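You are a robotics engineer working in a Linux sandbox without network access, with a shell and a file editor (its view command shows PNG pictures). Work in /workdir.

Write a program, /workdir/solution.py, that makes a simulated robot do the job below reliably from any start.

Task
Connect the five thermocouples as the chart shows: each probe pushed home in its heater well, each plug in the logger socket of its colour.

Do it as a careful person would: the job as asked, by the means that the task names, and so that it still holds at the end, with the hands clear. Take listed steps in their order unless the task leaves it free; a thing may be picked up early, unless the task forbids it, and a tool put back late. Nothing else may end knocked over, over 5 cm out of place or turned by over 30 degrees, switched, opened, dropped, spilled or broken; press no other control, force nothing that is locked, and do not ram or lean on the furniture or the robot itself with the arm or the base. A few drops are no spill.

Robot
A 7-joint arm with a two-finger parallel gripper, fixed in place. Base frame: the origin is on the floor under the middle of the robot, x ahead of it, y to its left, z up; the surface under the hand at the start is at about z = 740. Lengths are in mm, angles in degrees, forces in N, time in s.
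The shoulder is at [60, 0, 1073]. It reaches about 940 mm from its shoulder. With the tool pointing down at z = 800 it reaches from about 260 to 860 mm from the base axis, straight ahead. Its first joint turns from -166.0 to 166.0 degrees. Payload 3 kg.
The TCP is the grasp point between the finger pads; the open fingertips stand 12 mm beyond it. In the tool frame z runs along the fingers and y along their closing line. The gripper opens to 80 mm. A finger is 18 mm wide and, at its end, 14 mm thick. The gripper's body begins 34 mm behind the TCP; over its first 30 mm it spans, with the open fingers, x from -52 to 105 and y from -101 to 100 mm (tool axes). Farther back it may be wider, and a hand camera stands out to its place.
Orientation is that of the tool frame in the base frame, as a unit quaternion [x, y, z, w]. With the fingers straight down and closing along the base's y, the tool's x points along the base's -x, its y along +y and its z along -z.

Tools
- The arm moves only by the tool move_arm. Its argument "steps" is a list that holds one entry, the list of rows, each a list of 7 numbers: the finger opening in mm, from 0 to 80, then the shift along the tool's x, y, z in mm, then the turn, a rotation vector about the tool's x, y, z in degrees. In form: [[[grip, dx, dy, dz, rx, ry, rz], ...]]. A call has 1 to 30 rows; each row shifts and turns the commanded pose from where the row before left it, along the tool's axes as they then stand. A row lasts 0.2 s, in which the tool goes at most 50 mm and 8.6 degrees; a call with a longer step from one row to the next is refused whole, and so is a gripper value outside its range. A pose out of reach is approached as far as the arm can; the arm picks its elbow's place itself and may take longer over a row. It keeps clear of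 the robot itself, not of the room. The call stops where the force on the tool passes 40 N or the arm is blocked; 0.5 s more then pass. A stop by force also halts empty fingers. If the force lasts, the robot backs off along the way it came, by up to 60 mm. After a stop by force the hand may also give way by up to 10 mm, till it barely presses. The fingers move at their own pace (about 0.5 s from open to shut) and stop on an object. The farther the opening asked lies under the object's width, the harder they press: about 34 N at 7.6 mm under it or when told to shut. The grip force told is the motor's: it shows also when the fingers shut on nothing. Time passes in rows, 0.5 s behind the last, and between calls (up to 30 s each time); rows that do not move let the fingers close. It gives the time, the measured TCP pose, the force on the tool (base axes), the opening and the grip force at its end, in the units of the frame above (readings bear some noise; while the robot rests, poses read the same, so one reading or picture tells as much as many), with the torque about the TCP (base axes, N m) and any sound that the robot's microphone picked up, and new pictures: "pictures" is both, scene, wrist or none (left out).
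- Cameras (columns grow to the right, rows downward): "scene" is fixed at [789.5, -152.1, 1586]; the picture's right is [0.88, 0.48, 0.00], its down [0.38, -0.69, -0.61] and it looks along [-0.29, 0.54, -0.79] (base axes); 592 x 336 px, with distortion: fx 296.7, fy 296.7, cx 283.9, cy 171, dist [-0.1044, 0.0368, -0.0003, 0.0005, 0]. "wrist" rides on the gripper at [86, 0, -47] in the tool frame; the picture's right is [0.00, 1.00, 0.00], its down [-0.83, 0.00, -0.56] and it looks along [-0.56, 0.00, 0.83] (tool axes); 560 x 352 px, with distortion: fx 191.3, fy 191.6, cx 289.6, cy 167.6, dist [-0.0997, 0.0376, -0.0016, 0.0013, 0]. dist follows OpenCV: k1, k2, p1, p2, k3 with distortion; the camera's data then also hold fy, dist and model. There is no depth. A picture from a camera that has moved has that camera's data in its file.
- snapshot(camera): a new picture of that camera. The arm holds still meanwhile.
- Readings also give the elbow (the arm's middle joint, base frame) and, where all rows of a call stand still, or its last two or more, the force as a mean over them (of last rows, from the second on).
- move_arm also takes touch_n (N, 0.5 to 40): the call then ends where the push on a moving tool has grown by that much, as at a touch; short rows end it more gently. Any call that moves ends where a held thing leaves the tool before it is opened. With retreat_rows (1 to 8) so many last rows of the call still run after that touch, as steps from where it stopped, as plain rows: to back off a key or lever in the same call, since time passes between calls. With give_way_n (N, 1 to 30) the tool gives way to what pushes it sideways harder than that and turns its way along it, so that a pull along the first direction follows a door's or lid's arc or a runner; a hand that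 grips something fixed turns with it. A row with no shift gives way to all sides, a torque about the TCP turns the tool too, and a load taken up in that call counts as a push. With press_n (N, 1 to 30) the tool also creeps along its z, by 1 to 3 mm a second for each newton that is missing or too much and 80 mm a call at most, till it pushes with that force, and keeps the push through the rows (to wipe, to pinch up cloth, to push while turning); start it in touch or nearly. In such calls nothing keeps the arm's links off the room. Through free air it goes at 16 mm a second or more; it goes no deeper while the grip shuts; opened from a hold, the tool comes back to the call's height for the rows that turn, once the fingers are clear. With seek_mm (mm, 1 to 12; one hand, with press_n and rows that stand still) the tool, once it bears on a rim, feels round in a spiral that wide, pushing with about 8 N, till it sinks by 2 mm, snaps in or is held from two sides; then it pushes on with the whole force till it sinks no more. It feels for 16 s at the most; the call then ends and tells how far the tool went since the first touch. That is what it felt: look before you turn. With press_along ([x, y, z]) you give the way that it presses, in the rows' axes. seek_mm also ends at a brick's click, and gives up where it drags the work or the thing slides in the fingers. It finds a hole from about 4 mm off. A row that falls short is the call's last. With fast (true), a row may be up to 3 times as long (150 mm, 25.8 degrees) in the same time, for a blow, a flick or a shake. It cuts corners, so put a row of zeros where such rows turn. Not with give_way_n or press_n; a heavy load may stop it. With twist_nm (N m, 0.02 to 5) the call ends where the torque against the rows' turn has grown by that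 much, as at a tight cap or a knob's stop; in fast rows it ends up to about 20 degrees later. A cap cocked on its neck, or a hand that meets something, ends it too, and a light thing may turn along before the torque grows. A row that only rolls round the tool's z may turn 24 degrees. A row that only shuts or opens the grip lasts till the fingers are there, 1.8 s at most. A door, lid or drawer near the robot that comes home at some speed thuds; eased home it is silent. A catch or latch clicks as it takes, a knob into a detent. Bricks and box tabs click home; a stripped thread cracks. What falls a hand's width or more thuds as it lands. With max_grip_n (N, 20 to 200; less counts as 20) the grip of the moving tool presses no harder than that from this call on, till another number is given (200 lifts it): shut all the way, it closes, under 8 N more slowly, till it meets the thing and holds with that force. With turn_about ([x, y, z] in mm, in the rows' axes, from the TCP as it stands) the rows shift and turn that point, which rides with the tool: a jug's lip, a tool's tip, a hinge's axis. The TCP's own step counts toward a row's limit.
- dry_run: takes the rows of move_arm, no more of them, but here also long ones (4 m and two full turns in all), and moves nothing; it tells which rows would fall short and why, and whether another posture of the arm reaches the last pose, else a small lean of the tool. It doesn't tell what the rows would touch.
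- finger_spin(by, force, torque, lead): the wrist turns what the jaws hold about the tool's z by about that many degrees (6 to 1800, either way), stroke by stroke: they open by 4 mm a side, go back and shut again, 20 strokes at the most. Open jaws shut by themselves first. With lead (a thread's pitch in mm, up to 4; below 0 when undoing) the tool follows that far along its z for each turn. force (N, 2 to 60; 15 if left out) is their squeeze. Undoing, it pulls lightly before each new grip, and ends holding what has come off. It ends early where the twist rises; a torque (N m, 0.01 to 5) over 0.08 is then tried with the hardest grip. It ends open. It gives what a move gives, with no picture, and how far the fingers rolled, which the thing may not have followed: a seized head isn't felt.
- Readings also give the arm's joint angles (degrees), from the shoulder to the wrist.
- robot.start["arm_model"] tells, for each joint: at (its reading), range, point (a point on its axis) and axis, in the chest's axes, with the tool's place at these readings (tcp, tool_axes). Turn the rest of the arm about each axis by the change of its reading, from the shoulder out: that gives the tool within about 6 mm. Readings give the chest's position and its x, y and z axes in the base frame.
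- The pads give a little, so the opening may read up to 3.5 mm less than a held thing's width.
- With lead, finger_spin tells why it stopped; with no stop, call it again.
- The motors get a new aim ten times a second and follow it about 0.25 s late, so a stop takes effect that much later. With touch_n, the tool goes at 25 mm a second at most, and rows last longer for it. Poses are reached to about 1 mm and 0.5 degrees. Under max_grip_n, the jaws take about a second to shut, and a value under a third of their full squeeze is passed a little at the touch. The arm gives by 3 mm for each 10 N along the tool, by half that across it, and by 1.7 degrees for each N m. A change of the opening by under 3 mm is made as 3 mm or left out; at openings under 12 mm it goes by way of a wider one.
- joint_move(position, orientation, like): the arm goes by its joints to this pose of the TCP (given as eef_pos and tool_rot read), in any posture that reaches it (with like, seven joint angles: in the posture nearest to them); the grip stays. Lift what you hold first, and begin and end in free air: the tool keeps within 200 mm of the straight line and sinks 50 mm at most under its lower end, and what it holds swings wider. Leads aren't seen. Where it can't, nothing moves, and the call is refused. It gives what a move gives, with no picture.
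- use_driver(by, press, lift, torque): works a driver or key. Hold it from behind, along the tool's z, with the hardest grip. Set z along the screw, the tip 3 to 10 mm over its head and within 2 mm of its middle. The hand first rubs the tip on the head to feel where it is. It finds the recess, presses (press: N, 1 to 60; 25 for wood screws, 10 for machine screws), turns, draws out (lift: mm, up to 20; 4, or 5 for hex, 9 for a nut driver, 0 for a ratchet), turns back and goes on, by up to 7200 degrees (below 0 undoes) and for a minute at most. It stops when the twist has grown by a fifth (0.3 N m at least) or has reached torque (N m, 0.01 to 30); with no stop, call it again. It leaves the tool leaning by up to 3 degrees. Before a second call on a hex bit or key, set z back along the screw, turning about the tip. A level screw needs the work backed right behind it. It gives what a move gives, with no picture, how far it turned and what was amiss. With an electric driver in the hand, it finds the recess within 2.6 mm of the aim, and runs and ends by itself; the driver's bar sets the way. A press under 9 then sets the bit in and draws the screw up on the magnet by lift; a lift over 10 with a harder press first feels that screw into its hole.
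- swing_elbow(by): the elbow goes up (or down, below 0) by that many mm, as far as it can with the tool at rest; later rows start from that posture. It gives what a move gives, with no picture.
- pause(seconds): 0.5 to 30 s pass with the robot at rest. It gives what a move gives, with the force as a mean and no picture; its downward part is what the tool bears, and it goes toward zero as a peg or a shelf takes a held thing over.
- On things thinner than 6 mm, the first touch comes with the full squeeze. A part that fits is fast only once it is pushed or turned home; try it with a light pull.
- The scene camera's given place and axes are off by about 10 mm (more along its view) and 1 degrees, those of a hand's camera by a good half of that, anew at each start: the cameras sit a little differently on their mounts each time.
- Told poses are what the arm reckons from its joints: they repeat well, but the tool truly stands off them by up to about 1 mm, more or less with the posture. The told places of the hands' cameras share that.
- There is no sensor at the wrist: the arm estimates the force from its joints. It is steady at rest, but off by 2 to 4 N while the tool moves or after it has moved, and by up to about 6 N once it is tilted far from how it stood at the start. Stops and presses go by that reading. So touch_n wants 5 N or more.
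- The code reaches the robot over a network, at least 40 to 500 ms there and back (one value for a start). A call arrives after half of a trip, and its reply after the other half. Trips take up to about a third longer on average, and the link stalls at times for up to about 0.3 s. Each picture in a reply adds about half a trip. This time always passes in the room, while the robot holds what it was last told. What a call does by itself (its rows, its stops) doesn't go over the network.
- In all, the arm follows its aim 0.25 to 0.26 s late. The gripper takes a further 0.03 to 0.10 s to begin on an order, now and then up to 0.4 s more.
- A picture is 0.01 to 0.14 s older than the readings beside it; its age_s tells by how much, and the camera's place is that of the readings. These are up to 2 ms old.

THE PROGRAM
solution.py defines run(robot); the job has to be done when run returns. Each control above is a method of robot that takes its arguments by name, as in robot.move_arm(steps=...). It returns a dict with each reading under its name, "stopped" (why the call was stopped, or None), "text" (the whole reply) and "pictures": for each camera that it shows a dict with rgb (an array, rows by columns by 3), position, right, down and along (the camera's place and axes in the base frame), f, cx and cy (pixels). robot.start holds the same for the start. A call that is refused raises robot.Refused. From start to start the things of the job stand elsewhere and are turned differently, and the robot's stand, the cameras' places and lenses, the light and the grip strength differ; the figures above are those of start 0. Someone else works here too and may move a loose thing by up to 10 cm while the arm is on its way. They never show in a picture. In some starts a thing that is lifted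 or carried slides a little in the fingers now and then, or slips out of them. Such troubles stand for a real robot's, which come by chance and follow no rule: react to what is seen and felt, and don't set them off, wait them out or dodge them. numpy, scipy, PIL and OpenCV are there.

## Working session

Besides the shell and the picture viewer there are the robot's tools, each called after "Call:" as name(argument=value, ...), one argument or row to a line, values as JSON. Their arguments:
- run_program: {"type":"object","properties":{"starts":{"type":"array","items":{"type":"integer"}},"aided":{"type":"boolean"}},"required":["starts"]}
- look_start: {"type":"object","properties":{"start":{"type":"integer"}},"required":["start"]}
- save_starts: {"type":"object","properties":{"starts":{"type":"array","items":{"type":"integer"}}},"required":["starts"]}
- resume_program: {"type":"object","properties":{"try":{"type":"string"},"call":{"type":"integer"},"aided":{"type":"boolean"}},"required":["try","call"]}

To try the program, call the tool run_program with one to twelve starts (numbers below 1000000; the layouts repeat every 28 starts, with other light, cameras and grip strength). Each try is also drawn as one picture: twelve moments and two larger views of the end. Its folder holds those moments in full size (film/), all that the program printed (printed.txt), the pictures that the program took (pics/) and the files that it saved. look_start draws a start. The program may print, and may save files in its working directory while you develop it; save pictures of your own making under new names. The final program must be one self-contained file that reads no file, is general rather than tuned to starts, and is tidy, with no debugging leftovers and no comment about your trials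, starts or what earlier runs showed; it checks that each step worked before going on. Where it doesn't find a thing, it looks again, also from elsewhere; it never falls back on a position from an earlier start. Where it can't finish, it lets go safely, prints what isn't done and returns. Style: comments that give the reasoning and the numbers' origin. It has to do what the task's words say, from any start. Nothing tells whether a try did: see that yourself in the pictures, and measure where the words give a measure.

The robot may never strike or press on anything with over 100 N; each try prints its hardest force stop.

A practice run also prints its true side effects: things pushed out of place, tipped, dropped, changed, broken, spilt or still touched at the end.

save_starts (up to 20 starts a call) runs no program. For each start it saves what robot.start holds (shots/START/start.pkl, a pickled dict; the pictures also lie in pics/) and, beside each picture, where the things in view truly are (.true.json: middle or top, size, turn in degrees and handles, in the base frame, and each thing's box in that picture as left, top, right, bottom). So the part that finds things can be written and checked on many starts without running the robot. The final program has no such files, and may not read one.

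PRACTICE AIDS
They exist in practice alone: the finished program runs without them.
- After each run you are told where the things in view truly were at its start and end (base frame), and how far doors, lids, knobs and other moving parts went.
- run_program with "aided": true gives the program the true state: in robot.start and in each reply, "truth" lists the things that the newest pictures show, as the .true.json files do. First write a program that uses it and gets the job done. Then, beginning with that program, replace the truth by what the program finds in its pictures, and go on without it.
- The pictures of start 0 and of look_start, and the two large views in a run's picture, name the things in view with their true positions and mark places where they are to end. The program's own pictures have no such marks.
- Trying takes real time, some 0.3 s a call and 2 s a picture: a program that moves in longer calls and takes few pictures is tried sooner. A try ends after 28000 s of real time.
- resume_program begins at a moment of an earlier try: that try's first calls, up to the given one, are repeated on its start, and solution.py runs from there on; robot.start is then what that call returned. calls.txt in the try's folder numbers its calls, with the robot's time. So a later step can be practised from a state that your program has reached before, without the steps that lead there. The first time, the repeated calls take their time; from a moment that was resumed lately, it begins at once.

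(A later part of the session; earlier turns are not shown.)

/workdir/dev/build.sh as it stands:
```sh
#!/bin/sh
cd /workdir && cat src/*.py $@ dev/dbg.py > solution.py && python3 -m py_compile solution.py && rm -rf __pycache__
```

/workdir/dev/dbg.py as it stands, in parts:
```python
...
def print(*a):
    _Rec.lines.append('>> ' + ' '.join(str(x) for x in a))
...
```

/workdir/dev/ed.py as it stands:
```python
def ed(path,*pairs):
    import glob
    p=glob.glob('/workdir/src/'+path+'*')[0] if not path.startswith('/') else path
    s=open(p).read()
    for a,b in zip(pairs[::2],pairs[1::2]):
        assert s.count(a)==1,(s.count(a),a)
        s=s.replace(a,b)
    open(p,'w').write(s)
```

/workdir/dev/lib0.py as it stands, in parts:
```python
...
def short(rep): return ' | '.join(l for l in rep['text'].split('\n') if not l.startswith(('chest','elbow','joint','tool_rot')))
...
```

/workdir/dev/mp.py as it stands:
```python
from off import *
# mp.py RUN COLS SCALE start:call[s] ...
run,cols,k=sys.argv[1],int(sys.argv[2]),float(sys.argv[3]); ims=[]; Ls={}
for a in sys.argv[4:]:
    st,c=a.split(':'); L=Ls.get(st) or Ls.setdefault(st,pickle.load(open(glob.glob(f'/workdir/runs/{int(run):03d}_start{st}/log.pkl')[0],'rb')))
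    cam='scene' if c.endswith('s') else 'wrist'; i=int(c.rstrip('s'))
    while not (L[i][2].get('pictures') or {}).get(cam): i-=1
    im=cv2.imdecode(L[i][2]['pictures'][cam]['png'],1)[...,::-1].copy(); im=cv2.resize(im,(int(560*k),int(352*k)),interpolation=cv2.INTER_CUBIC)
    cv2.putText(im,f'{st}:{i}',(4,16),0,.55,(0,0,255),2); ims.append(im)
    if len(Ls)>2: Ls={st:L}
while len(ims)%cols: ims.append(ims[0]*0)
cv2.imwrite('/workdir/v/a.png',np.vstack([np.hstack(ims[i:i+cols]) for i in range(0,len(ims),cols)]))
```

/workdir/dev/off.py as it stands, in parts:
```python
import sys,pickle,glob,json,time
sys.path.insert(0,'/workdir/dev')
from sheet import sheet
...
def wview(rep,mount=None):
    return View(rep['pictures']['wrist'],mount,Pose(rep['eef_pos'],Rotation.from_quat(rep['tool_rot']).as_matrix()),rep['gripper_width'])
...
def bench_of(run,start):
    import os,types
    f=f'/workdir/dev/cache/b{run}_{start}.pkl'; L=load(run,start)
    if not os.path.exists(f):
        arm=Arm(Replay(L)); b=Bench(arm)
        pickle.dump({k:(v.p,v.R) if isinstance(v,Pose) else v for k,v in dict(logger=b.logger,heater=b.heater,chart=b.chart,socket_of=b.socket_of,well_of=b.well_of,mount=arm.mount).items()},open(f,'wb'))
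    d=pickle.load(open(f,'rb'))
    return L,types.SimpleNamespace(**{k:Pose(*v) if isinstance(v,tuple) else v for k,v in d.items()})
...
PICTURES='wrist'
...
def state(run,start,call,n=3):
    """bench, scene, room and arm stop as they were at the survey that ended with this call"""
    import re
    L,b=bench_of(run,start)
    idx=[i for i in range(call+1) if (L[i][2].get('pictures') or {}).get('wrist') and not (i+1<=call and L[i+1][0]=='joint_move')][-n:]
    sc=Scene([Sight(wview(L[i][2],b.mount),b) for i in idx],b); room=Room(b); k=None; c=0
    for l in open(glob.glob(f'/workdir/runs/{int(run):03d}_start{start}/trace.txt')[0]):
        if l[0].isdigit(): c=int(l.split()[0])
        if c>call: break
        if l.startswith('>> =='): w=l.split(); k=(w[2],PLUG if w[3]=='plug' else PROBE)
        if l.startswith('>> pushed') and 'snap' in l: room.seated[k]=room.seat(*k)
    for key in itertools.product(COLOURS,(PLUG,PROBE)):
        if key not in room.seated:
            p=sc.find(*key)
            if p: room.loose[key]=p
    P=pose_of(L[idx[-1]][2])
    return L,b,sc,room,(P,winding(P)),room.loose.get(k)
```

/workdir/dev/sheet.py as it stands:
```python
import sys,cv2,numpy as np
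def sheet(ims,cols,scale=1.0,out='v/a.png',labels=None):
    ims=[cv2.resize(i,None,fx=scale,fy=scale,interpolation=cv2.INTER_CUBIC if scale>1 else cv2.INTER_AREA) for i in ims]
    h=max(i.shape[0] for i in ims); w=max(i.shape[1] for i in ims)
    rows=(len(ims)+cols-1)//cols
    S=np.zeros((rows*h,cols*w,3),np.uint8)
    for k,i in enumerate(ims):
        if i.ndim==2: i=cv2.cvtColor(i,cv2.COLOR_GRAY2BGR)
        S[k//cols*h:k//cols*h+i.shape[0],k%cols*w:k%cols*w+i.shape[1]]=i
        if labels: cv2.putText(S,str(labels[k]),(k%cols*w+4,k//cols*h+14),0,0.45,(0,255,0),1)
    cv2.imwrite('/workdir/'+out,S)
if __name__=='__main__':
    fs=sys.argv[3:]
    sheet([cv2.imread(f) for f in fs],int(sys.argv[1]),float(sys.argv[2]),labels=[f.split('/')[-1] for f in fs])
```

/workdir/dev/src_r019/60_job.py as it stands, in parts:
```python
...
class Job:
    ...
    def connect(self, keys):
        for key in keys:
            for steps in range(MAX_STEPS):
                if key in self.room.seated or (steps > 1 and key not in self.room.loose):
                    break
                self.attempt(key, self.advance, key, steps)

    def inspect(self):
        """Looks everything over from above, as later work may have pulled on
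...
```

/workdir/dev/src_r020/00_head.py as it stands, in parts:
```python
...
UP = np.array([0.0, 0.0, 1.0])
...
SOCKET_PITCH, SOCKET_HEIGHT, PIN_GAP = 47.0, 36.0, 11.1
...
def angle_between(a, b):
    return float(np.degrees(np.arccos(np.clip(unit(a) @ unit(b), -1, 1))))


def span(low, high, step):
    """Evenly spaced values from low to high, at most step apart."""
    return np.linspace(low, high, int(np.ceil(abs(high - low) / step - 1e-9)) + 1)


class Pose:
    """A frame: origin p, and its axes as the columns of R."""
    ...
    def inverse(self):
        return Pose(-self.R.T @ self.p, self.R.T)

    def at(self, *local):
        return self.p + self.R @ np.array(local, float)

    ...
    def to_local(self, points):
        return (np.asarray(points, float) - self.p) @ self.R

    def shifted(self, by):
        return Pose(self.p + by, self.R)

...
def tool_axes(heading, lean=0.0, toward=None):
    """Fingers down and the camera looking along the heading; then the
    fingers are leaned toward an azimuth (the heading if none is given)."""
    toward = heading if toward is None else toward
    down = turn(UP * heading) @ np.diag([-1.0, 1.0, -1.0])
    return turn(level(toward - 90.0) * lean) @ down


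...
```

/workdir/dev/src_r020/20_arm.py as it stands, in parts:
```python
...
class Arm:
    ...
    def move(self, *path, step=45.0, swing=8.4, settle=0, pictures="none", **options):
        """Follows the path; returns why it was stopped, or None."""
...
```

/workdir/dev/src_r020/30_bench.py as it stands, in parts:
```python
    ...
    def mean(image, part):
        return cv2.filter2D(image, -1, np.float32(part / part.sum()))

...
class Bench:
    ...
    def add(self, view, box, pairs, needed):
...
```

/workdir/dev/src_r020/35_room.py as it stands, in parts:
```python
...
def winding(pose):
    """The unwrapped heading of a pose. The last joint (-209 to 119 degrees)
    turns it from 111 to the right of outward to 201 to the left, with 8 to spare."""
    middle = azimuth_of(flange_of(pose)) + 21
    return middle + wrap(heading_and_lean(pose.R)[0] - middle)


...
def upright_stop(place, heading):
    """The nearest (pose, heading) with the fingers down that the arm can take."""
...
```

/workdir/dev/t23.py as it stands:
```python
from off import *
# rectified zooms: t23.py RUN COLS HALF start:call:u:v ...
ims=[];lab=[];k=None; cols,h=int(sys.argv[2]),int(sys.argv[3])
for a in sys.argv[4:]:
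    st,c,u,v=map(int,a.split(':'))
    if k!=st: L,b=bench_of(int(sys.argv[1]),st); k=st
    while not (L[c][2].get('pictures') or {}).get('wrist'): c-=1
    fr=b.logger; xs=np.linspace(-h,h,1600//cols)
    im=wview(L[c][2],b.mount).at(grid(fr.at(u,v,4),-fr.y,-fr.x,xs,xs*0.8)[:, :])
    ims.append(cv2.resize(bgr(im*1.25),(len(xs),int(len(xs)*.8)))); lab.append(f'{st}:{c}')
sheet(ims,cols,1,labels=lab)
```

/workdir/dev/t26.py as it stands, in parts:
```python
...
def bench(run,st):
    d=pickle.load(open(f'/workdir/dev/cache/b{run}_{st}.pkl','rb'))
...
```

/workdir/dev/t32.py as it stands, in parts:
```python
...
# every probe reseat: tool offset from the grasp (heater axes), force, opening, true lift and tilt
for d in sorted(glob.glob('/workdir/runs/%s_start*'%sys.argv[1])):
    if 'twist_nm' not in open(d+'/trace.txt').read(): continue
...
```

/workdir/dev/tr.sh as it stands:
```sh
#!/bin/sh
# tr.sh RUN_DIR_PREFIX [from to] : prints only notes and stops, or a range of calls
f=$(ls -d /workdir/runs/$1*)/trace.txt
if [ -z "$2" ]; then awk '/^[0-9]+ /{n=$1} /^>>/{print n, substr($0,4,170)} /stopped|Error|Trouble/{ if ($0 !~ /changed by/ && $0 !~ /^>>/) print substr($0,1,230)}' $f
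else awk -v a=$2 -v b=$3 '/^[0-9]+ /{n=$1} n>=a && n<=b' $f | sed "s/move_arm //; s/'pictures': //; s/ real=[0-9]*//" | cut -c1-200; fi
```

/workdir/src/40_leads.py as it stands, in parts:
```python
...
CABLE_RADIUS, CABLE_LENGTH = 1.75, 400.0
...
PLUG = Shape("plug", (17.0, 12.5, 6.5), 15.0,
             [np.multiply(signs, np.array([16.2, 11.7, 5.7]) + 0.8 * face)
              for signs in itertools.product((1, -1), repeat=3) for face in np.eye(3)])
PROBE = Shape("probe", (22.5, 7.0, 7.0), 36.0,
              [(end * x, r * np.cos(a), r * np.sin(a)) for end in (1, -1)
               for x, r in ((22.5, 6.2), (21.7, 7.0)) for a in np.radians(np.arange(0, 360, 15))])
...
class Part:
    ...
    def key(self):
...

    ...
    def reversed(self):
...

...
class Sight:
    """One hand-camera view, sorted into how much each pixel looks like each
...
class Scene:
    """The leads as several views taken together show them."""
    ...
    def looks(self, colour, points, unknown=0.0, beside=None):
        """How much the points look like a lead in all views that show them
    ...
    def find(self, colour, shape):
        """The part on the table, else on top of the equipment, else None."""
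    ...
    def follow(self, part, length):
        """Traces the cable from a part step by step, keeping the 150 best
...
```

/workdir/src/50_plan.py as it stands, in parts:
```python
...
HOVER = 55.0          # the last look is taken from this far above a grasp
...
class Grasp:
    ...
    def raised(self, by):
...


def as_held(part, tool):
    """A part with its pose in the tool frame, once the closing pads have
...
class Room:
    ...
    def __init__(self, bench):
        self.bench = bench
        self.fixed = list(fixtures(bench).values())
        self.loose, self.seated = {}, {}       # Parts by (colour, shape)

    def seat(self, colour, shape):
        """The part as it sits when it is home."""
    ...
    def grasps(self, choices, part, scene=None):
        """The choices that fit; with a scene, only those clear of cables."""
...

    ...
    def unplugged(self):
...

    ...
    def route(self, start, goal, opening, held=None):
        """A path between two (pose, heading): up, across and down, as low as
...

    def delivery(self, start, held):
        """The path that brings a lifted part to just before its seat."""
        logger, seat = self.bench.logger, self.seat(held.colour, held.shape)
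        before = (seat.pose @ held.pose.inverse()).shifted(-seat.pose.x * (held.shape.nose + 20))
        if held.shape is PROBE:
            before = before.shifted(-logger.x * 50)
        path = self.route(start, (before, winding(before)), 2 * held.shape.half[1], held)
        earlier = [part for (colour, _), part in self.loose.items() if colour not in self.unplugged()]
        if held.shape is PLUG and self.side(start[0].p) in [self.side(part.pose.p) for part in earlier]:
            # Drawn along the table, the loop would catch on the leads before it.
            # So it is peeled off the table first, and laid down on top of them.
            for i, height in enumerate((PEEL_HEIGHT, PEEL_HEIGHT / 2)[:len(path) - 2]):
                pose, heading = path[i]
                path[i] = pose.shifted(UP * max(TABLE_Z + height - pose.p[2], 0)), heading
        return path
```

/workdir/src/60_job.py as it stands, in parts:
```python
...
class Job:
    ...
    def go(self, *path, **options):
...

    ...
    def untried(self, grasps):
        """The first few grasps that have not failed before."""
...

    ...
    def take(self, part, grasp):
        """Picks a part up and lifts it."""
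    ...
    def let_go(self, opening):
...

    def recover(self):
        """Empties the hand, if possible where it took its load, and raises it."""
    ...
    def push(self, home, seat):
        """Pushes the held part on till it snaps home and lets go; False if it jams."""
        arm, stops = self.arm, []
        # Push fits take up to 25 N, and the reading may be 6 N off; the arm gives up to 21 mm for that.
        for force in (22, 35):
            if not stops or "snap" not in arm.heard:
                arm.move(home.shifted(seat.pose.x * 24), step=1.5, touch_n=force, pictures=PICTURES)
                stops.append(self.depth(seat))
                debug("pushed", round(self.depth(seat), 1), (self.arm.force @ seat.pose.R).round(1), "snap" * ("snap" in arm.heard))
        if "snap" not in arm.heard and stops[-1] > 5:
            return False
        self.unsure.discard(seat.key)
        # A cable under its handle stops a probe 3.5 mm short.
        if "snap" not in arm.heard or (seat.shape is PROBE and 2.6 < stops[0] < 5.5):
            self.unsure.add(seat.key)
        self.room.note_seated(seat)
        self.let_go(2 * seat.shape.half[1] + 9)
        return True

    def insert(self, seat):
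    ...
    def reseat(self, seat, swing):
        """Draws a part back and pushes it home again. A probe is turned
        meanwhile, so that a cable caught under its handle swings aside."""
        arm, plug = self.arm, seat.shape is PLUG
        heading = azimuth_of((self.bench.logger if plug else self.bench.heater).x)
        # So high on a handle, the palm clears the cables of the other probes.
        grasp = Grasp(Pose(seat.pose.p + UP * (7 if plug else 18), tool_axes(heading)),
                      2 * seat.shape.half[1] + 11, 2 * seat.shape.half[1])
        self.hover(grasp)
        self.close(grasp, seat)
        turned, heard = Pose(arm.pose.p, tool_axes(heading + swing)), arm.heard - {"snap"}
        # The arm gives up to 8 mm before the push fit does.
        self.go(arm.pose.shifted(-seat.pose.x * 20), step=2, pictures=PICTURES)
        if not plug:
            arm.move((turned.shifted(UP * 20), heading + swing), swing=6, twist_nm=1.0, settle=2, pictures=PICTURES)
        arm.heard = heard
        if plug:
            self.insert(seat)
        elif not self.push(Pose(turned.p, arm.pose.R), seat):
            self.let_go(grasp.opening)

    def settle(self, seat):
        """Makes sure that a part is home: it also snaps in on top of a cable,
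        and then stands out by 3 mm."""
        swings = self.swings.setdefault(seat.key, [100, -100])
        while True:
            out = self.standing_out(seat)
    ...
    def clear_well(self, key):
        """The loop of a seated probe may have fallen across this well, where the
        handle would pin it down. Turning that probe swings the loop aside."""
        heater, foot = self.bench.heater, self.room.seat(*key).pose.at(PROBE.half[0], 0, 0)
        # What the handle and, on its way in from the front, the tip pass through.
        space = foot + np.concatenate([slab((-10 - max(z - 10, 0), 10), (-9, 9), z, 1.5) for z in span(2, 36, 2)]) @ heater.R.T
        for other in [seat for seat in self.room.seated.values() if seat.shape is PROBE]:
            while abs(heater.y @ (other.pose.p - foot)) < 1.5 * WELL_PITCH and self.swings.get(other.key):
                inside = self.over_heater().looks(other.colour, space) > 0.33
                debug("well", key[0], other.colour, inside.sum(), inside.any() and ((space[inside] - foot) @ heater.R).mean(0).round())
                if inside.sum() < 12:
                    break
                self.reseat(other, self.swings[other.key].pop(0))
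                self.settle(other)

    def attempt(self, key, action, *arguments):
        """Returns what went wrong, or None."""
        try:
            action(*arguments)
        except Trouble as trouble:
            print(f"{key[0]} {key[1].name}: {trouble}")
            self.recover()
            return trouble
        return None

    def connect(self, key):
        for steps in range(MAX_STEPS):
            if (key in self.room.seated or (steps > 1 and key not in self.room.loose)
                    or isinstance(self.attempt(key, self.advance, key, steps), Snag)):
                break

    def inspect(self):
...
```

```bash
cd /workdir/dev && cat > /tmp/e.py <<'E'
import sys; sys.path.insert(0,'/workdir/dev')
from ed import ed
ed('50', '''        self.loose, self.seated = {}, {}       # Parts by (colour, shape)
''', '''        self.loose, self.seated = {}, {}       # Parts by (colour, shape)
        self.snagged = set()
''',
'''    def delivery(self, start, held):
        """The path that brings a lifted part to just before its seat."""
        logger, seat = self.bench.logger, self.seat(held.colour, held.shape)
        before = (seat.pose @ held.pose.inverse()).shifted(-seat.pose.x * (held.shape.nose + 20))
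        if held.shape is PROBE:
            before = before.shifted(-logger.x * 50)
        path = self.route(start, (before, winding(before)), 2 * held.shape.half[1], held)
        earlier = [part for (colour, _), part in self.loose.items() if colour not in self.unplugged()]
        if held.shape is PLUG and self.side(start[0].p) in [self.side(part.pose.p) for part in earlier]:
''', '''    def may_hook(self, colour, point):
        """A probe that comes straight from behind the logger's face draws its
        cable under the outermost plug; True if it would then be too short."""
        logger = self.bench.logger
        hook = logger.at(0, self.side(point) * (2 * SOCKET_PITCH + PLUG.half[1]), SOCKET_HEIGHT)
        ends = np.array([self.seat(colour, PLUG).tail, self.seat(colour, PROBE).tail + UP * (PROBE.nose + 14)])
        # Three bends take up some 60 mm.
        return logger.to_local(point)[0] > 55 and np.linalg.norm(ends - hook, axis=1).sum() > CABLE_LENGTH - 60

    def delivery(self, start, held):
        """The path that brings a lifted part to just before its seat."""
        logger, seat, side = self.bench.logger, self.seat(*held.key), self.side(start[0].p)
        before = (seat.pose @ held.pose.inverse()).shifted(-seat.pose.x * (held.shape.nose + 20))
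        if held.shape is PROBE:
            before = before.shifted(-logger.x * 50)
        path = self.route(start, (before, winding(before)), 2 * held.shape.half[1], held)
        if held.shape is PROBE and (held.key in self.snagged or self.may_hook(held.colour, start[0].p)):
            # An arc of 300 mm about its plug lifts the whole cable, in front of the other plugs.
            plug = self.seat(held.colour, PLUG).tail
            low, high = (upright_stop(plug + logger.R @ place, start[1] + share * (winding(before) - start[1]))
                         for place, share in (((-65, side * 250, 160), 0.35), ((-85, side * 80, 275), 0.7)))
            return self.route(start, low, 2 * held.shape.half[1], held) + [high] + path[-2:]
        earlier = [part for (colour, _), part in self.loose.items() if colour not in self.unplugged()]
        if held.shape is PLUG and (held.key in self.snagged or side in [self.side(part.pose.p) for part in earlier]):
''')
ed('60', '''        for force in (22, 35):
            if not stops or "snap" not in arm.heard:
''', '''        # A plug may snap in a millimetre short, so it always gets the second push.
        for force in (22, 33):
            if not stops or "snap" not in arm.heard or seat.shape is PLUG:
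''',
'''        """Draws a part back and pushes it home again. A probe is turned
        meanwhile, so that a cable caught under its handle swings aside."""''',
'''        """Draws a part back and pushes it home again. A probe is turned
        meanwhile, which swings its cable aside."""''',
'''        turned, heard = Pose(arm.pose.p, tool_axes(heading + swing)), arm.heard - {"snap"}
        # The arm gives up to 8 mm before the push fit does.
        self.go(arm.pose.shifted(-seat.pose.x * 20), step=2, pictures=PICTURES)
        if not plug:
            arm.move((turned.shifted(UP * 20), heading + swing), swing=6, twist_nm=1.0, settle=2, pictures=PICTURES)
        arm.heard = heard
        if plug:
            self.insert(seat)
        elif not self.push(Pose(turned.p, arm.pose.R), seat):
            self.let_go(grasp.opening)
''', '''        # The arm gives up to 8 mm before the push fit does.
        if plug:
            heard = set(arm.heard)
            self.go(arm.pose.shifted(-seat.pose.x * 20), step=2)
            arm.heard = heard
            return self.insert(seat)
        # Drawn out much farther, a probe wedges in its well.
        home, lifted = arm.pose, arm.pose.shifted(UP * 9)
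        arm.move(lifted, (Pose(lifted.p, tool_axes(heading + swing)), heading + swing),
                 step=2, swing=6, twist_nm=1.0, settle=2, pictures=PICTURES)
        if self.push(Pose(home.p, arm.pose.R), seat):
            self.unsure.discard(seat.key)      # it was not out far enough to snap again
        else:
            self.let_go(grasp.opening)
''',
'''                if inside.sum() < 12:
''', '''                if inside.sum() < 60:      # some 20 mm of cable; less only grazes the space
''',
'''            print(f"{key[0]} {key[1].name}: {trouble}")
            self.recover()
            return trouble
        return None
''', '''            print(f"{key[0]} {key[1].name}: {trouble}")
            self.recover()
            return trouble
        return None
''',
'''            if (key in self.room.seated or (steps > 1 and key not in self.room.loose)
                    or isinstance(self.attempt(key, self.advance, key, steps), Snag)):
                break
''', '''            if key in self.room.seated or (steps > 1 and key not in self.room.loose):
                return
            if isinstance(self.attempt(key, self.advance, key, steps), Snag):
                return self.room.snagged.add(key)
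''')
E
python3 /tmp/e.py && cat > /tmp/t.py <<'E'
import sys; sys.path.insert(0,'/workdir/dev')
from off import *
L,b,sc,room,here,p=state(21,14,192); fr=b.logger
g=next(room.grasps(working_grasps,p,sc)); print(winding(g.pose))
for P,h in room.delivery(g.raised(HOVER),as_held(p,g.pose)): print(fr.to_local(P.p).round(),round(h),round(angle_between(P.z,-UP)))
for c in (342,378,414):
    L,b,sc,room,here,p=state(21,14,c); print(p.tilt,len(list(room.grasps(working_grasps,p,sc))),len(list(room.grasps(working_grasps,p))))
E
python3 /tmp/t.py; rm -f ../v/a.png; python3 t23.py 21 5 70 14:342:92:327 14:378:156:295 14:414:63:333 14:698:-56:259 14:716:-38:220 5:21:113:174 10:21:33:185 12:75:139:-216 16:182:204:-233 16:194:148:-213
```

```text
-85.13430400640644
[  9. 293. 196.] -32 0
[-107.  250.  196.] -29 0
[-107.  250.  196.] -29 0
[-127.   80.  311.] 6 0
[ 77. -84. 171.] 45 0
[ 77. -84. 171.] 45 45
0.00011824379717393705 0 6
0.0001229434050602531 0 6
0.00011740551815026788 0 6
```

View /workdir/v/a.png

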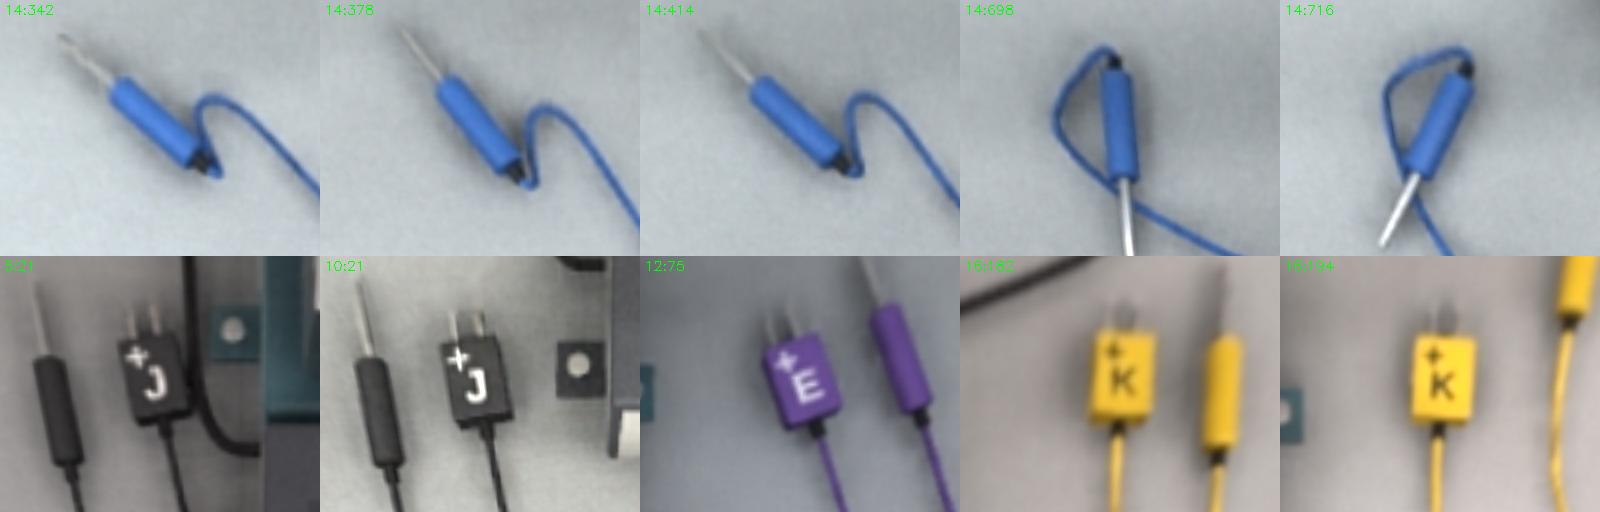

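```bash
cd /workdir/dev && cat > t33.py <<'E'
from off import *
import re
R=[]
for d in sorted(glob.glob('/workdir/runs/%s_start*'%sys.argv[1])):
    run,st=int(d.split('/')[-1][:3]),int(d.split('start')[1]); c=0; cases={}
    for l in open(d+'/trace.txt'):
        if l[0].isdigit(): c=int(l.split()[0])
        if l.startswith('>> ==') and l.split()[3]!='plug':
            w=l.replace('[',' ').replace(']',' ').split(); cases.setdefault((w[2],round(float(w[4])/8),round(float(w[5])/8)),c)
    L,b=bench_of(run,st)
    for (col,_,_),call in cases.items():
        idx=[i for i in range(call+1) if (L[i][2].get('pictures') or {}).get('wrist') and not (i+1<=call and L[i+1][0]=='joint_move')][-3:]
        sc=Scene([Sight(wview(L[i][2],b.mount),b) for i in idx],b); p=sc.find(col,PROBE)
        T=[np.array(t['centre']) for t in L[idx[-1]][2]['truth'] if 'probe' in t['name']]
        if p is None or not T: continue
        t=min(T,key=lambda t:np.linalg.norm(t-p.pose.p))
        if np.linalg.norm(t-p.pose.p)>25: continue
        if (t-p.pose.p)@p.pose.x<0: p=p.reversed()
        e=[(sc.looks("black",q.tail+q.pose.x*np.array([[2.0],[4.0]]),0.4).mean(),sc.follow(q,60)[1].mean()) for q in (p,p.reversed())]
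        R.append((run,st,call,col,*np.subtract(*e).round(2)))
print(len(R)); print([tuple(map(str,r)) for r in R if r[4]<0.3 or r[5]<0.15])
E
(timeout 570 python3 t33.py '01[89]' & timeout 570 python3 t33.py '02[01]'; wait) 2>&1 | tr -d "'" | tail
```

```text
143
[(18, 3, 244, orange, -0.14, 0.8), (18, 8, 428, orange, 0.09, 0.03), (18, 8, 459, orange, 0.03, 0.64), (19, 15, 294, yellow, 0.08, 0.67), (19, 18, 205, yellow, 0.28, 0.55), (19, 19, 304, orange, 0.17, 0.74), (19, 25, 253, orange, 0.22, 0.79), (19, 25, 271, orange, 0.05, 0.78), (19, 25, 289, orange, 0.2, 0.8), (19, 4, 230, orange, 0.24, 0.72)]
159
[(20, 16, 193, yellow, 0.27, 0.73), (20, 18, 224, yellow, 0.23, 0.59), (20, 19, 197, orange, 0.08, 0.71), (21, 11, 434, yellow, 0.0, 0.75), (21, 11, 458, yellow, 0.0, 0.83), (21, 14, 360, blue, 0.2, 0.39), (21, 14, 485, yellow, 0.0, 0.72), (21, 14, 625, blue, 0.04, 0.02), (21, 14, 643, blue, 0.02, 0.0), (21, 14, 676, blue, 0.09, 0.44), (21, 14, 698, blue, 0.28, -0.14), (21, 14, 716, blue, 0.36, -0.2), (21, 16, 298, yellow, 0.26, 0.76)]
```

```bash
cd /workdir/dev && cat > /tmp/e.py <<'E'
import sys; sys.path.insert(0,'/workdir/dev')
from ed import ed
ed('40', 'mean() + 3 * self.follow(part, 60)', 'mean() + self.follow(part, 60)')
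ed('60', '''            for grasp in self.untried(self.room.grasps(working_grasps, part, scene)):
''', '''            # If two moves have not freed it, a kink keeps its own cable near; the grip tells whether that is caught.
            for grasp in self.untried(self.room.grasps(working_grasps, part, scene if steps < 2 else None)):
''')
E
python3 /tmp/e.py && ./build.sh; ./tr.sh 021_start11 439 452 | sed 's/t=[0-9.]* //' | cut -c1-150 | head -12; rm -f ../v/a.png; python3 mp.py 21 3 1.1 11:434 11:445 11:445s
```

```text
439 dry every row is in reach
>> shift [-60. 180.   7.] 0.0 w 14.0
440 n=9 {'both'} p=[479.7, 462.3, 883.5] F=[1.5, -1.2, 1.0] w=37.7 q=[61, 23, -15, 125, -25, 9, 49]  
>> hover 0.76 [-1.3  0.7 -0.1] -3.9
441 n=8 {'touch_n': 12} p=[477.9, 463.4, 846.9] F=[0.6, 0.0, 0.5] w=37.7 q=[65, 29, -19, 124, -26, 6, 55]  
442 n=8 {'touch_n': 9} p=[477.5, 462.9, 828.2] F=[-0.3, -0.6, 0.7] w=37.7 q=[66, 32, -20, 123, -26, 4, 57]  
443 n=1 {'both'} p=[477.5, 462.8, 827.8] F=[-0.8, -1.0, 0.8] w=12.6 q=[66, 32, -20, 123, -26, 4, 57]  
444 n=7 {'both'} p=[478.1, 462.7, 882.8] F=[0.7, -0.7, -0.7] w=12.6 q=[65, 24, -18, 125, -25, 10, 54]  
>> held T[4 0 2] y-70.0 t113
445 n=23 {'both', 'touch_n': 14.0} p=[372.5, 476.8, 896.0] F=[5.4, -2.2, -2.3] w=12.6 q=[55, 17, 1, 122, -1, 39, 50]  stopped in row 10: the force on 
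>> yellow probe: the hand was stopped in row 10: the force on the tool changed by as much as was asked; the commanded pose now lies on the row's line,
446 dry every row is in reach
```

View /workdir/v/a.png

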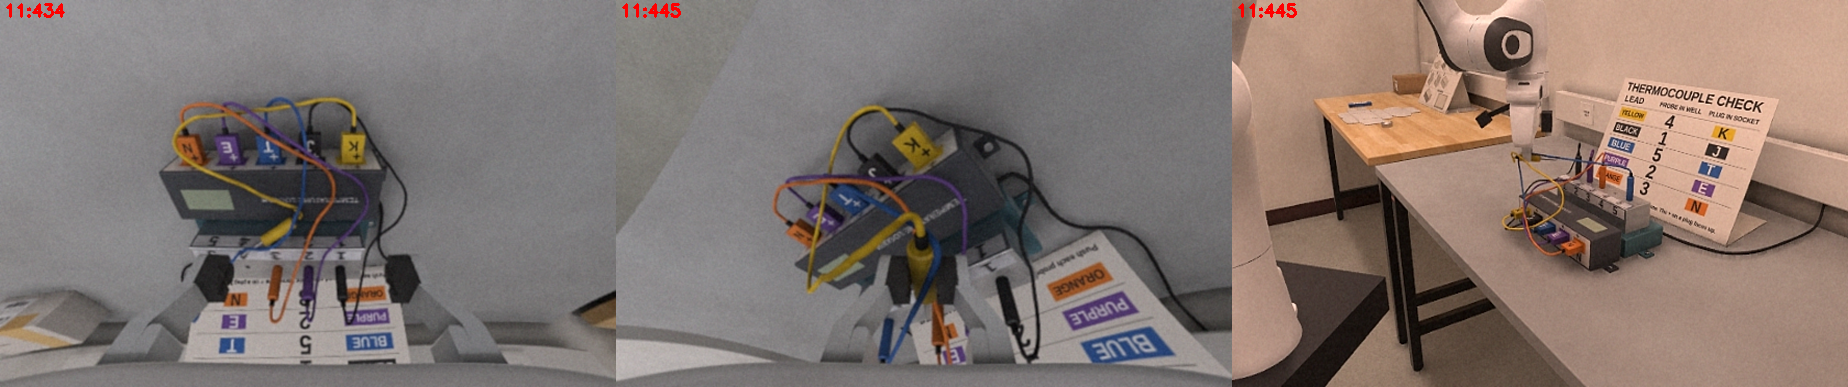

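```bash
cd /workdir/dev && cat > /tmp/e.py <<'E'
import sys; sys.path.insert(0,'/workdir/dev')
from ed import ed
ed('50', '''        self.snagged = set()
''', '''        self.origins = {}                      # from where each part was last carried to its seat
        self.snagged = set()
''',
'''            extra = 200 * np.any([later.query(places + t * (bend - places))[0] < 12 for t in span(0, 1, 0.07)], 0)
''', '''            extra = 200 * np.any([later.query(places + t * (bend - places))[0] < 12 for t in span(0, 1, 0.07)], 0)
            # One that got lost on its way goes back to its own side, not across the other cables.
            extra += 400 * (self.side(self.origins.get(part.key, part.pose.p)) * logger.to_local(places)[:, 1] < 0)
''')
ed('60', '''        seat = self.room.seat(*part.key)
        self.take(part, grasp)
''', '''        seat = self.room.seat(*part.key)
        self.room.origins[part.key] = part.pose.p
        self.take(part, grasp)
''')
E
python3 /tmp/e.py && ./build.sh
```

```text
(no output)
```

Call:
run_program(
  starts=[14,11,9,17,20,21,22,23],
  aided=true,
)

```text
start 14: the program ran to its end; ended at 1116 s after 378 calls; force stops 0; side effects: none; picture: runs/022_start14/film.png
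truly, at the start (base frame, mm): yellow thermocouple lead middle [544.0, 26.0, 742.0]; thermocouple plug middle [601.0, 150.0, 746.0], turned -34.0 degrees; thermocouple probe middle [641.0, 129.0, 747.0], turned -34.0 degrees; black thermocouple lead middle [275.0, 497.0, 742.0]; thermocouple plug middle [368.0, 600.0, 746.0], turned -29.0 degrees; thermocouple probe middle [332.0, 625.0, 747.0], turned -29.0 degrees; blue thermocouple lead middle [130.0, 748.0, 742.0]; thermocouple plug middle [263.0, 778.0, 746.0], turned -68.0 degrees; thermocouple probe middle [251.0, 821.0, 747.0], turned -68.0 degrees; purple thermocouple lead middle [530.0, 255.0, 742.0]; thermocouple plug middle [654.0, 315.0, 746.0], turned -77.0 degrees; thermocouple probe middle [668.0, 273.0, 747.0], turned -77.0 degrees; orange thermocouple lead middle [155.0, 599.0, 742.0]; thermocouple plug middle [278.0, 657.0, 746.0], turned -56.0 degrees; thermocouple probe middle [258.0, 696.0, 747.0], turned -56.0 degrees
truly, at the end (base frame, mm): yellow thermocouple lead middle [431.0, 390.0, 817.0]; thermocouple plug middle [326.0, 430.0, 776.0], turned -45.0 degrees; thermocouple probe middle [527.0, 439.0, 837.0], turned 28.0 degrees; black thermocouple lead middle [364.0, 449.0, 806.0]; thermocouple plug middle [359.0, 397.0, 776.0], turned -45.0 degrees; thermocouple probe middle [438.0, 528.0, 837.0], turned 134.0 degrees; blue thermocouple lead middle [455.0, 362.0, 823.0]; thermocouple plug middle [392.0, 364.0, 776.0], turned -45.0 degrees; thermocouple probe middle [557.0, 409.0, 837.0], turned 136.0 degrees; purple thermocouple lead middle [460.0, 375.0, 816.0]; thermocouple plug middle [425.0, 330.0, 776.0], turned -45.0 degrees; thermocouple probe middle [468.0, 498.0, 837.0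], turned -78.0 degrees; orange thermocouple lead middle [431.0, 383.0, 814.0]; thermocouple plug middle [458.0, 297.0, 776.0], turned -46.0 degrees; thermocouple probe middle [497.0, 469.0, 837.0], turned 135.0 degrees
>> All five thermocouples are connected. real 1862

start 11: the program ran to its end; ended at 1327 s after 439 calls; force stops 0; side effects: none; picture: runs/022_start11/film.png
truly, at the start (base frame, mm): yellow thermocouple lead middle [565.0, 130.0, 742.0]; thermocouple plug middle [659.0, 229.0, 746.0], turned -53.0 degrees; thermocouple probe middle [690.0, 198.0, 747.0], turned -53.0 degrees; black thermocouple lead middle [256.0, 416.0, 742.0]; thermocouple plug middle [304.0, 544.0, 746.0], turned -12.0 degrees; thermocouple probe middle [262.0, 557.0, 747.0], turned -12.0 degrees; blue thermocouple lead middle [47.0, 613.0, 742.0]; thermocouple plug middle [159.0, 692.0, 746.0], turned -46.0 degrees; thermocouple probe middle [132.0, 727.0, 747.0], turned -46.0 degrees; purple thermocouple lead middle [517.0, 262.0, 742.0]; thermocouple plug middle [628.0, 342.0, 746.0], turned -64.0 degrees; thermocouple probe middle [652.0, 304.0, 747.0], turned -64.0 degrees; orange thermocouple lead middle [274.0, 621.0, 742.0]; thermocouple plug middle [402.0, 671.0, 746.0], turned -55.0 degrees; thermocouple probe middle [381.0, 710.0, 747.0], turned -55.0 degrees
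truly, at the end (base frame, mm): yellow thermocouple lead middle [462.0, 413.0, 813.0]; thermocouple plug middle [361.0, 466.0, 776.0], turned -45.0 degrees; thermocouple probe middle [562.0, 474.0, 837.0], turned 137.0 degrees; black thermocouple lead middle [391.0, 524.0, 807.0]; thermocouple plug middle [394.0, 433.0, 776.0], turned -45.0 degrees; thermocouple probe middle [473.0, 564.0, 837.0], turned -121.0 degrees; blue thermocouple lead middle [480.0, 433.0, 829.0]; thermocouple plug middle [427.0, 399.0, 776.0], turned -45.0 degrees; thermocouple probe middle [592.0, 445.0, 837.0], turned 137.0 degrees; purple thermocouple lead middle [427.0, 461.0, 820.0]; thermocouple plug middle [461.0, 366.0, 776.0], turned -45.0 degrees; thermocouple probe middle [503.0, 534.0, 837.0], turned 136.0 degrees; orange thermocouple lead middle [460.0, 423.0, 818.0]; thermocouple plug middle [494.0, 333.0, 776.0], turned -45.0 degrees; thermocouple probe middle [532.0, 504.0, 837.0], turned 43.0 degrees
>> All five thermocouples are connected. real 2087

start 9: the program ran to its end; ended at 1018 s after 360 calls; force stops 0; side effects: none; picture: runs/022_start9/film.png
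truly, at the start (base frame, mm): yellow thermocouple lead middle [746.0, 220.0, 742.0]; thermocouple plug middle [824.0, 332.0, 746.0], turned -69.0 degrees; thermocouple probe middle [845.0, 292.0, 747.0], turned -69.0 degrees; black thermocouple lead middle [355.0, 281.0, 742.0]; thermocouple plug middle [402.0, 409.0, 746.0], turned -11.0 degrees; thermocouple probe middle [360.0, 423.0, 747.0], turned -11.0 degrees; blue thermocouple lead middle [167.0, 551.0, 742.0]; thermocouple plug middle [263.0, 648.0, 746.0], turned -35.0 degrees; thermocouple probe middle [230.0, 678.0, 747.0], turned -35.0 degrees; purple thermocouple lead middle [572.0, 167.0, 742.0]; thermocouple plug middle [688.0, 239.0, 746.0], turned -67.0 degrees; thermocouple probe middle [710.0, 201.0, 747.0], turned -67.0 degrees; orange thermocouple lead middle [376.0, 580.0, 742.0]; thermocouple plug middle [458.0, 689.0, 746.0], turned -28.0 degrees; thermocouple probe middle [422.0, 714.0, 747.0], turned -28.0 degrees
truly, at the end (base frame, mm): yellow thermocouple lead middle [539.0, 360.0, 821.0]; thermocouple plug middle [432.0, 395.0, 776.0], turned -45.0 degrees; thermocouple probe middle [633.0, 404.0, 837.0], turned 105.0 degrees; black thermocouple lead middle [461.0, 452.0, 808.0]; thermocouple plug middle [465.0, 362.0, 776.0], turned -45.0 degrees; thermocouple probe middle [544.0, 493.0, 837.0], turned -124.0 degrees; blue thermocouple lead middle [551.0, 366.0, 830.0]; thermocouple plug middle [498.0, 329.0, 776.0], turned -45.0 degrees; thermocouple probe middle [663.0, 374.0, 837.0], turned 138.0 degrees; purple thermocouple lead middle [500.0, 395.0, 822.0]; thermocouple plug middle [531.0, 295.0, 776.0], turned -45.0 degrees; thermocouple probe middle [573.0, 463.0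, 837.0], turned 131.0 degrees; orange thermocouple lead middle [528.0, 354.0, 819.0]; thermocouple plug middle [564.0, 262.0, 776.0], turned -45.0 degrees; thermocouple probe middle [603.0, 433.0, 837.0], turned 73.0 degrees
>> All five thermocouples are connected. real 1782

start 17: the program ran to its end; ended at 949 s after 350 calls; force stops 0; side effects: none; picture: runs/022_start17/film.png
truly, at the start (base frame, mm): yellow thermocouple lead middle [634.0, 97.0, 742.0]; thermocouple plug middle [764.0, 138.0, 746.0], turned -81.0 degrees; thermocouple probe middle [776.0, 95.0, 747.0], turned -81.0 degrees; black thermocouple lead middle [380.0, 459.0, 742.0]; thermocouple plug middle [497.0, 528.0, 746.0], turned -50.0 degrees; thermocouple probe middle [473.0, 566.0, 747.0], turned -50.0 degrees; blue thermocouple lead middle [394.0, 633.0, 743.0]; thermocouple plug middle [516.0, 692.0, 746.0], turned -56.0 degrees; thermocouple probe middle [495.0, 731.0, 747.0], turned -56.0 degrees; purple thermocouple lead middle [686.0, 195.0, 742.0]; thermocouple plug middle [792.0, 281.0, 746.0], turned -60.0 degrees; thermocouple probe middle [818.0, 245.0, 747.0], turned -60.0 degrees; orange thermocouple lead middle [296.0, 563.0, 742.0]; thermocouple plug middle [429.0, 593.0, 746.0], turned -68.0 degrees; thermocouple probe middle [416.0, 636.0, 747.0], turned -67.0 degrees
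truly, at the end (base frame, mm): yellow thermocouple lead middle [604.0, 343.0, 814.0]; thermocouple plug middle [502.0, 395.0, 776.0], turned -45.0 degrees; thermocouple probe middle [703.0, 404.0, 837.0], turned 133.0 degrees; black thermocouple lead middle [531.0, 460.0, 798.0]; thermocouple plug middle [535.0, 362.0, 776.0], turned -45.0 degrees; thermocouple probe middle [614.0, 493.0, 837.0], turned 136.0 degrees; blue thermocouple lead middle [621.0, 356.0, 828.0]; thermocouple plug middle [569.0, 329.0, 776.0], turned -45.0 degrees; thermocouple probe middle [733.0, 374.0, 837.0], turned 136.0 degrees; purple thermocouple lead middle [632.0, 343.0, 824.0]; thermocouple plug middle [602.0, 295.0, 776.0], turned -45.0 degrees; thermocouple probe middle [644.0, 463.0, 837.0], turned 135.0 degrees; orange thermocouple lead middle [603.0, 365.0, 824.0]; thermocouple plug middle [635.0, 262.0, 776.0], turned -45.0 degrees; thermocouple probe middle [674.0, 434.0, 837.0], turned -111.0 degrees
>> All five thermocouples are connected. real 1717

start 20: the program ran to its end; ended at 1208 s after 387 calls; force stops 0; side effects: none; picture: runs/022_start20/film.png
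truly, at the start (base frame, mm): yellow thermocouple lead middle [631.0, -6.0, 741.0]; thermocouple plug middle [709.0, 105.0, 746.0], turned -44.0 degrees; thermocouple probe middle [744.0, 78.0, 747.0], turned -44.0 degrees; black thermocouple lead middle [268.0, 380.0, 742.0]; thermocouple plug middle [363.0, 479.0, 746.0], turned -35.0 degrees; thermocouple probe middle [330.0, 508.0, 747.0], turned -35.0 degrees; blue thermocouple lead middle [367.0, 609.0, 742.0]; thermocouple plug middle [430.0, 730.0, 746.0], turned -19.0 degrees; thermocouple probe middle [390.0, 749.0, 747.0], turned -19.0 degrees; purple thermocouple lead middle [633.0, 134.0, 742.0]; thermocouple plug middle [682.0, 261.0, 746.0], turned -30.0 degrees; thermocouple probe middle [722.0, 244.0, 747.0], turned -30.0 degrees; orange thermocouple lead middle [330.0, 550.0, 744.0]; thermocouple plug middle [464.0, 586.0, 746.0], turned -49.0 degrees; thermocouple probe middle [439.0, 623.0, 747.0], turned -49.0 degrees
truly, at the end (base frame, mm): yellow thermocouple lead middle [532.0, 349.0, 820.0]; thermocouple plug middle [432.0, 395.0, 776.0], turned -45.0 degrees; thermocouple probe middle [633.0, 404.0, 837.0], turned 35.0 degrees; black thermocouple lead middle [446.0, 445.0, 799.0]; thermocouple plug middle [465.0, 362.0, 776.0], turned -45.0 degrees; thermocouple probe middle [544.0, 493.0, 837.0], turned -92.0 degrees; blue thermocouple lead middle [551.0, 356.0, 829.0]; thermocouple plug middle [498.0, 328.0, 776.0], turned -45.0 degrees; thermocouple probe middle [663.0, 374.0, 837.0], turned 146.0 degrees; purple thermocouple lead middle [588.0, 324.0, 830.0]; thermocouple plug middle [531.0, 295.0, 776.0], turned -45.0 degrees; thermocouple probe middle [573.0, 463.0, 837.0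], turned 135.0 degrees; orange thermocouple lead middle [538.0, 369.0, 829.0]; thermocouple plug middle [564.0, 262.0, 776.0], turned -45.0 degrees; thermocouple probe middle [603.0, 433.0, 838.0], turned -125.0 degrees
>> All five thermocouples are connected. real 2043

start 21: the program ran to its end; ended at 1104 s after 419 calls; force stops 0; side effects: none; picture: runs/022_start21/film.png
truly, at the start (base frame, mm): yellow thermocouple lead middle [763.0, 135.0, 742.0]; thermocouple plug middle [792.0, 268.0, 746.0], turned -21.0 degrees; thermocouple probe middle [835.0, 257.0, 747.0], turned -21.0 degrees; black thermocouple lead middle [301.0, 453.0, 742.0]; thermocouple plug middle [376.0, 567.0, 746.0], turned -24.0 degrees; thermocouple probe middle [338.0, 590.0, 747.0], turned -24.0 degrees; blue thermocouple lead middle [183.0, 620.0, 742.0]; thermocouple plug middle [275.0, 720.0, 746.0], turned -33.0 degrees; thermocouple probe middle [241.0, 749.0, 747.0], turned -33.0 degrees; purple thermocouple lead middle [489.0, 213.0, 742.0]; thermocouple plug middle [611.0, 275.0, 746.0], turned -72.0 degrees; thermocouple probe middle [629.0, 234.0, 747.0], turned -72.0 degrees; orange thermocouple lead middle [331.0, 682.0, 742.0]; thermocouple plug middle [463.0, 718.0, 746.0], turned -66.0 degrees; thermocouple probe middle [449.0, 760.0, 747.0], turned -66.0 degrees
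truly, at the end (base frame, mm): yellow thermocouple lead middle [513.0, 450.0, 843.0]; thermocouple plug middle [431.0, 466.0, 776.0], turned -45.0 degrees; thermocouple probe middle [633.0, 475.0, 837.0], turned -75.0 degrees; black thermocouple lead middle [460.0, 530.0, 798.0]; thermocouple plug middle [465.0, 433.0, 776.0], turned -45.0 degrees; thermocouple probe middle [544.0, 564.0, 837.0], turned 136.0 degrees; blue thermocouple lead middle [533.0, 416.0, 818.0]; thermocouple plug middle [498.0, 399.0, 776.0], turned -45.0 degrees; thermocouple probe middle [662.0, 445.0, 837.0], turned -121.0 degrees; purple thermocouple lead middle [504.0, 438.0, 836.0]; thermocouple plug middle [531.0, 366.0, 776.0], turned -45.0 degrees; thermocouple probe middle [573.0, 534.0, 837.0], turned 148.0 degrees; orange thermocouple lead middle [527.0, 418.0, 823.0]; thermocouple plug middle [564.0, 333.0, 776.0], turned -45.0 degrees; thermocouple probe middle [603.0, 504.0, 837.0], turned 137.0 degrees
>> All five thermocouples are connected. real 1868

start 22: the program ran to its end; ended at 988 s after 310 calls; force stops 1, the hardest at 40 N; side effects: none; picture: runs/022_start22/film.png
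truly, at the start (base frame, mm): yellow thermocouple lead middle [656.0, 240.0, 742.0]; thermocouple plug middle [762.0, 329.0, 746.0], turned -67.0 degrees; thermocouple probe middle [784.0, 291.0, 747.0], turned -67.0 degrees; black thermocouple lead middle [252.0, 531.0, 742.0]; thermocouple plug middle [363.0, 610.0, 746.0], turned -46.0 degrees; thermocouple probe middle [336.0, 645.0, 747.0], turned -46.0 degrees; blue thermocouple lead middle [86.0, 663.0, 743.0]; thermocouple plug middle [214.0, 710.0, 747.0], turned -61.0 degrees; thermocouple probe middle [197.0, 751.0, 747.0], turned -61.0 degrees; purple thermocouple lead middle [526.0, 160.0, 740.0]; thermocouple plug middle [572.0, 288.0, 746.0], turned -29.0 degrees; thermocouple probe middle [613.0, 271.0, 747.0], turned -29.0 degrees; orange thermocouple lead middle [261.0, 717.0, 742.0]; thermocouple plug middle [396.0, 735.0, 746.0], turned -73.0 degrees; thermocouple probe middle [388.0, 778.0, 747.0], turned -73.0 degrees
truly, at the end (base frame, mm): yellow thermocouple lead middle [498.0, 446.0, 813.0]; thermocouple plug middle [396.0, 501.0, 776.0], turned -45.0 degrees; thermocouple probe middle [597.0, 510.0, 837.0], turned 136.0 degrees; black thermocouple lead middle [419.0, 555.0, 807.0]; thermocouple plug middle [429.0, 468.0, 776.0], turned -45.0 degrees; thermocouple probe middle [508.0, 599.0, 837.0], turned -95.0 degrees; blue thermocouple lead middle [517.0, 460.0, 826.0]; thermocouple plug middle [462.0, 435.0, 776.0], turned -45.0 degrees; thermocouple probe middle [627.0, 480.0, 837.0], turned 136.0 degrees; purple thermocouple lead middle [461.0, 500.0, 821.0]; thermocouple plug middle [496.0, 402.0, 776.0], turned -45.0 degrees; thermocouple probe middle [538.0, 569.0, 837.0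], turned 136.0 degrees; orange thermocouple lead middle [510.0, 479.0, 823.0]; thermocouple plug middle [529.0, 368.0, 776.0], turned -45.0 degrees; thermocouple probe middle [568.0, 540.0, 837.0], turned -110.0 degrees
>> All five thermocouples are connected. real 1645

start 23: the program ran to its end; ended at 1170 s after 365 calls; force stops 1, the hardest at 40 N; side effects: none; picture: runs/022_start23/film.png
truly, at the start (base frame, mm): yellow thermocouple lead middle [697.0, 251.0, 742.0]; thermocouple plug middle [793.0, 350.0, 746.0], turned -54.0 degrees; thermocouple probe middle [822.0, 317.0, 747.0], turned -53.0 degrees; black thermocouple lead middle [207.0, 422.0, 741.0]; thermocouple plug middle [326.0, 489.0, 746.0], turned -52.0 degrees; thermocouple probe middle [303.0, 526.0, 747.0], turned -52.0 degrees; blue thermocouple lead middle [188.0, 704.0, 742.0]; thermocouple plug middle [309.0, 768.0, 746.0], turned -53.0 degrees; thermocouple probe middle [287.0, 806.0, 747.0], turned -53.0 degrees; purple thermocouple lead middle [602.0, 165.0, 743.0]; thermocouple plug middle [661.0, 289.0, 746.0], turned -34.0 degrees; thermocouple probe middle [697.0, 267.0, 747.0], turned -35.0 degrees; orange thermocouple lead middle [269.0, 657.0, 742.0]; thermocouple plug middle [404.0, 680.0, 746.0], turned -72.0 degrees; thermocouple probe middle [395.0, 723.0, 747.0], turned -72.0 degrees
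truly, at the end (base frame, mm): yellow thermocouple lead middle [498.0, 369.0, 811.0]; thermocouple plug middle [396.0, 431.0, 776.0], turned -45.0 degrees; thermocouple probe middle [597.0, 439.0, 837.0], turned 4.0 degrees; black thermocouple lead middle [417.0, 496.0, 802.0]; thermocouple plug middle [429.0, 397.0, 776.0], turned -45.0 degrees; thermocouple probe middle [508.0, 529.0, 837.0], turned 150.0 degrees; blue thermocouple lead middle [548.0, 361.0, 827.0]; thermocouple plug middle [463.0, 364.0, 776.0], turned -45.0 degrees; thermocouple probe middle [627.0, 410.0, 837.0], turned 130.0 degrees; purple thermocouple lead middle [531.0, 379.0, 823.0]; thermocouple plug middle [496.0, 331.0, 776.0], turned -45.0 degrees; thermocouple probe middle [538.0, 499.0, 837.0], turned 135.0 degrees; orange thermocouple lead middle [501.0, 381.0, 815.0]; thermocouple plug middle [529.0, 298.0, 776.0], turned -45.0 degrees; thermocouple probe middle [568.0, 469.0, 837.0], turned 135.0 degrees
>> All five thermocouples are connected. real 1894
```

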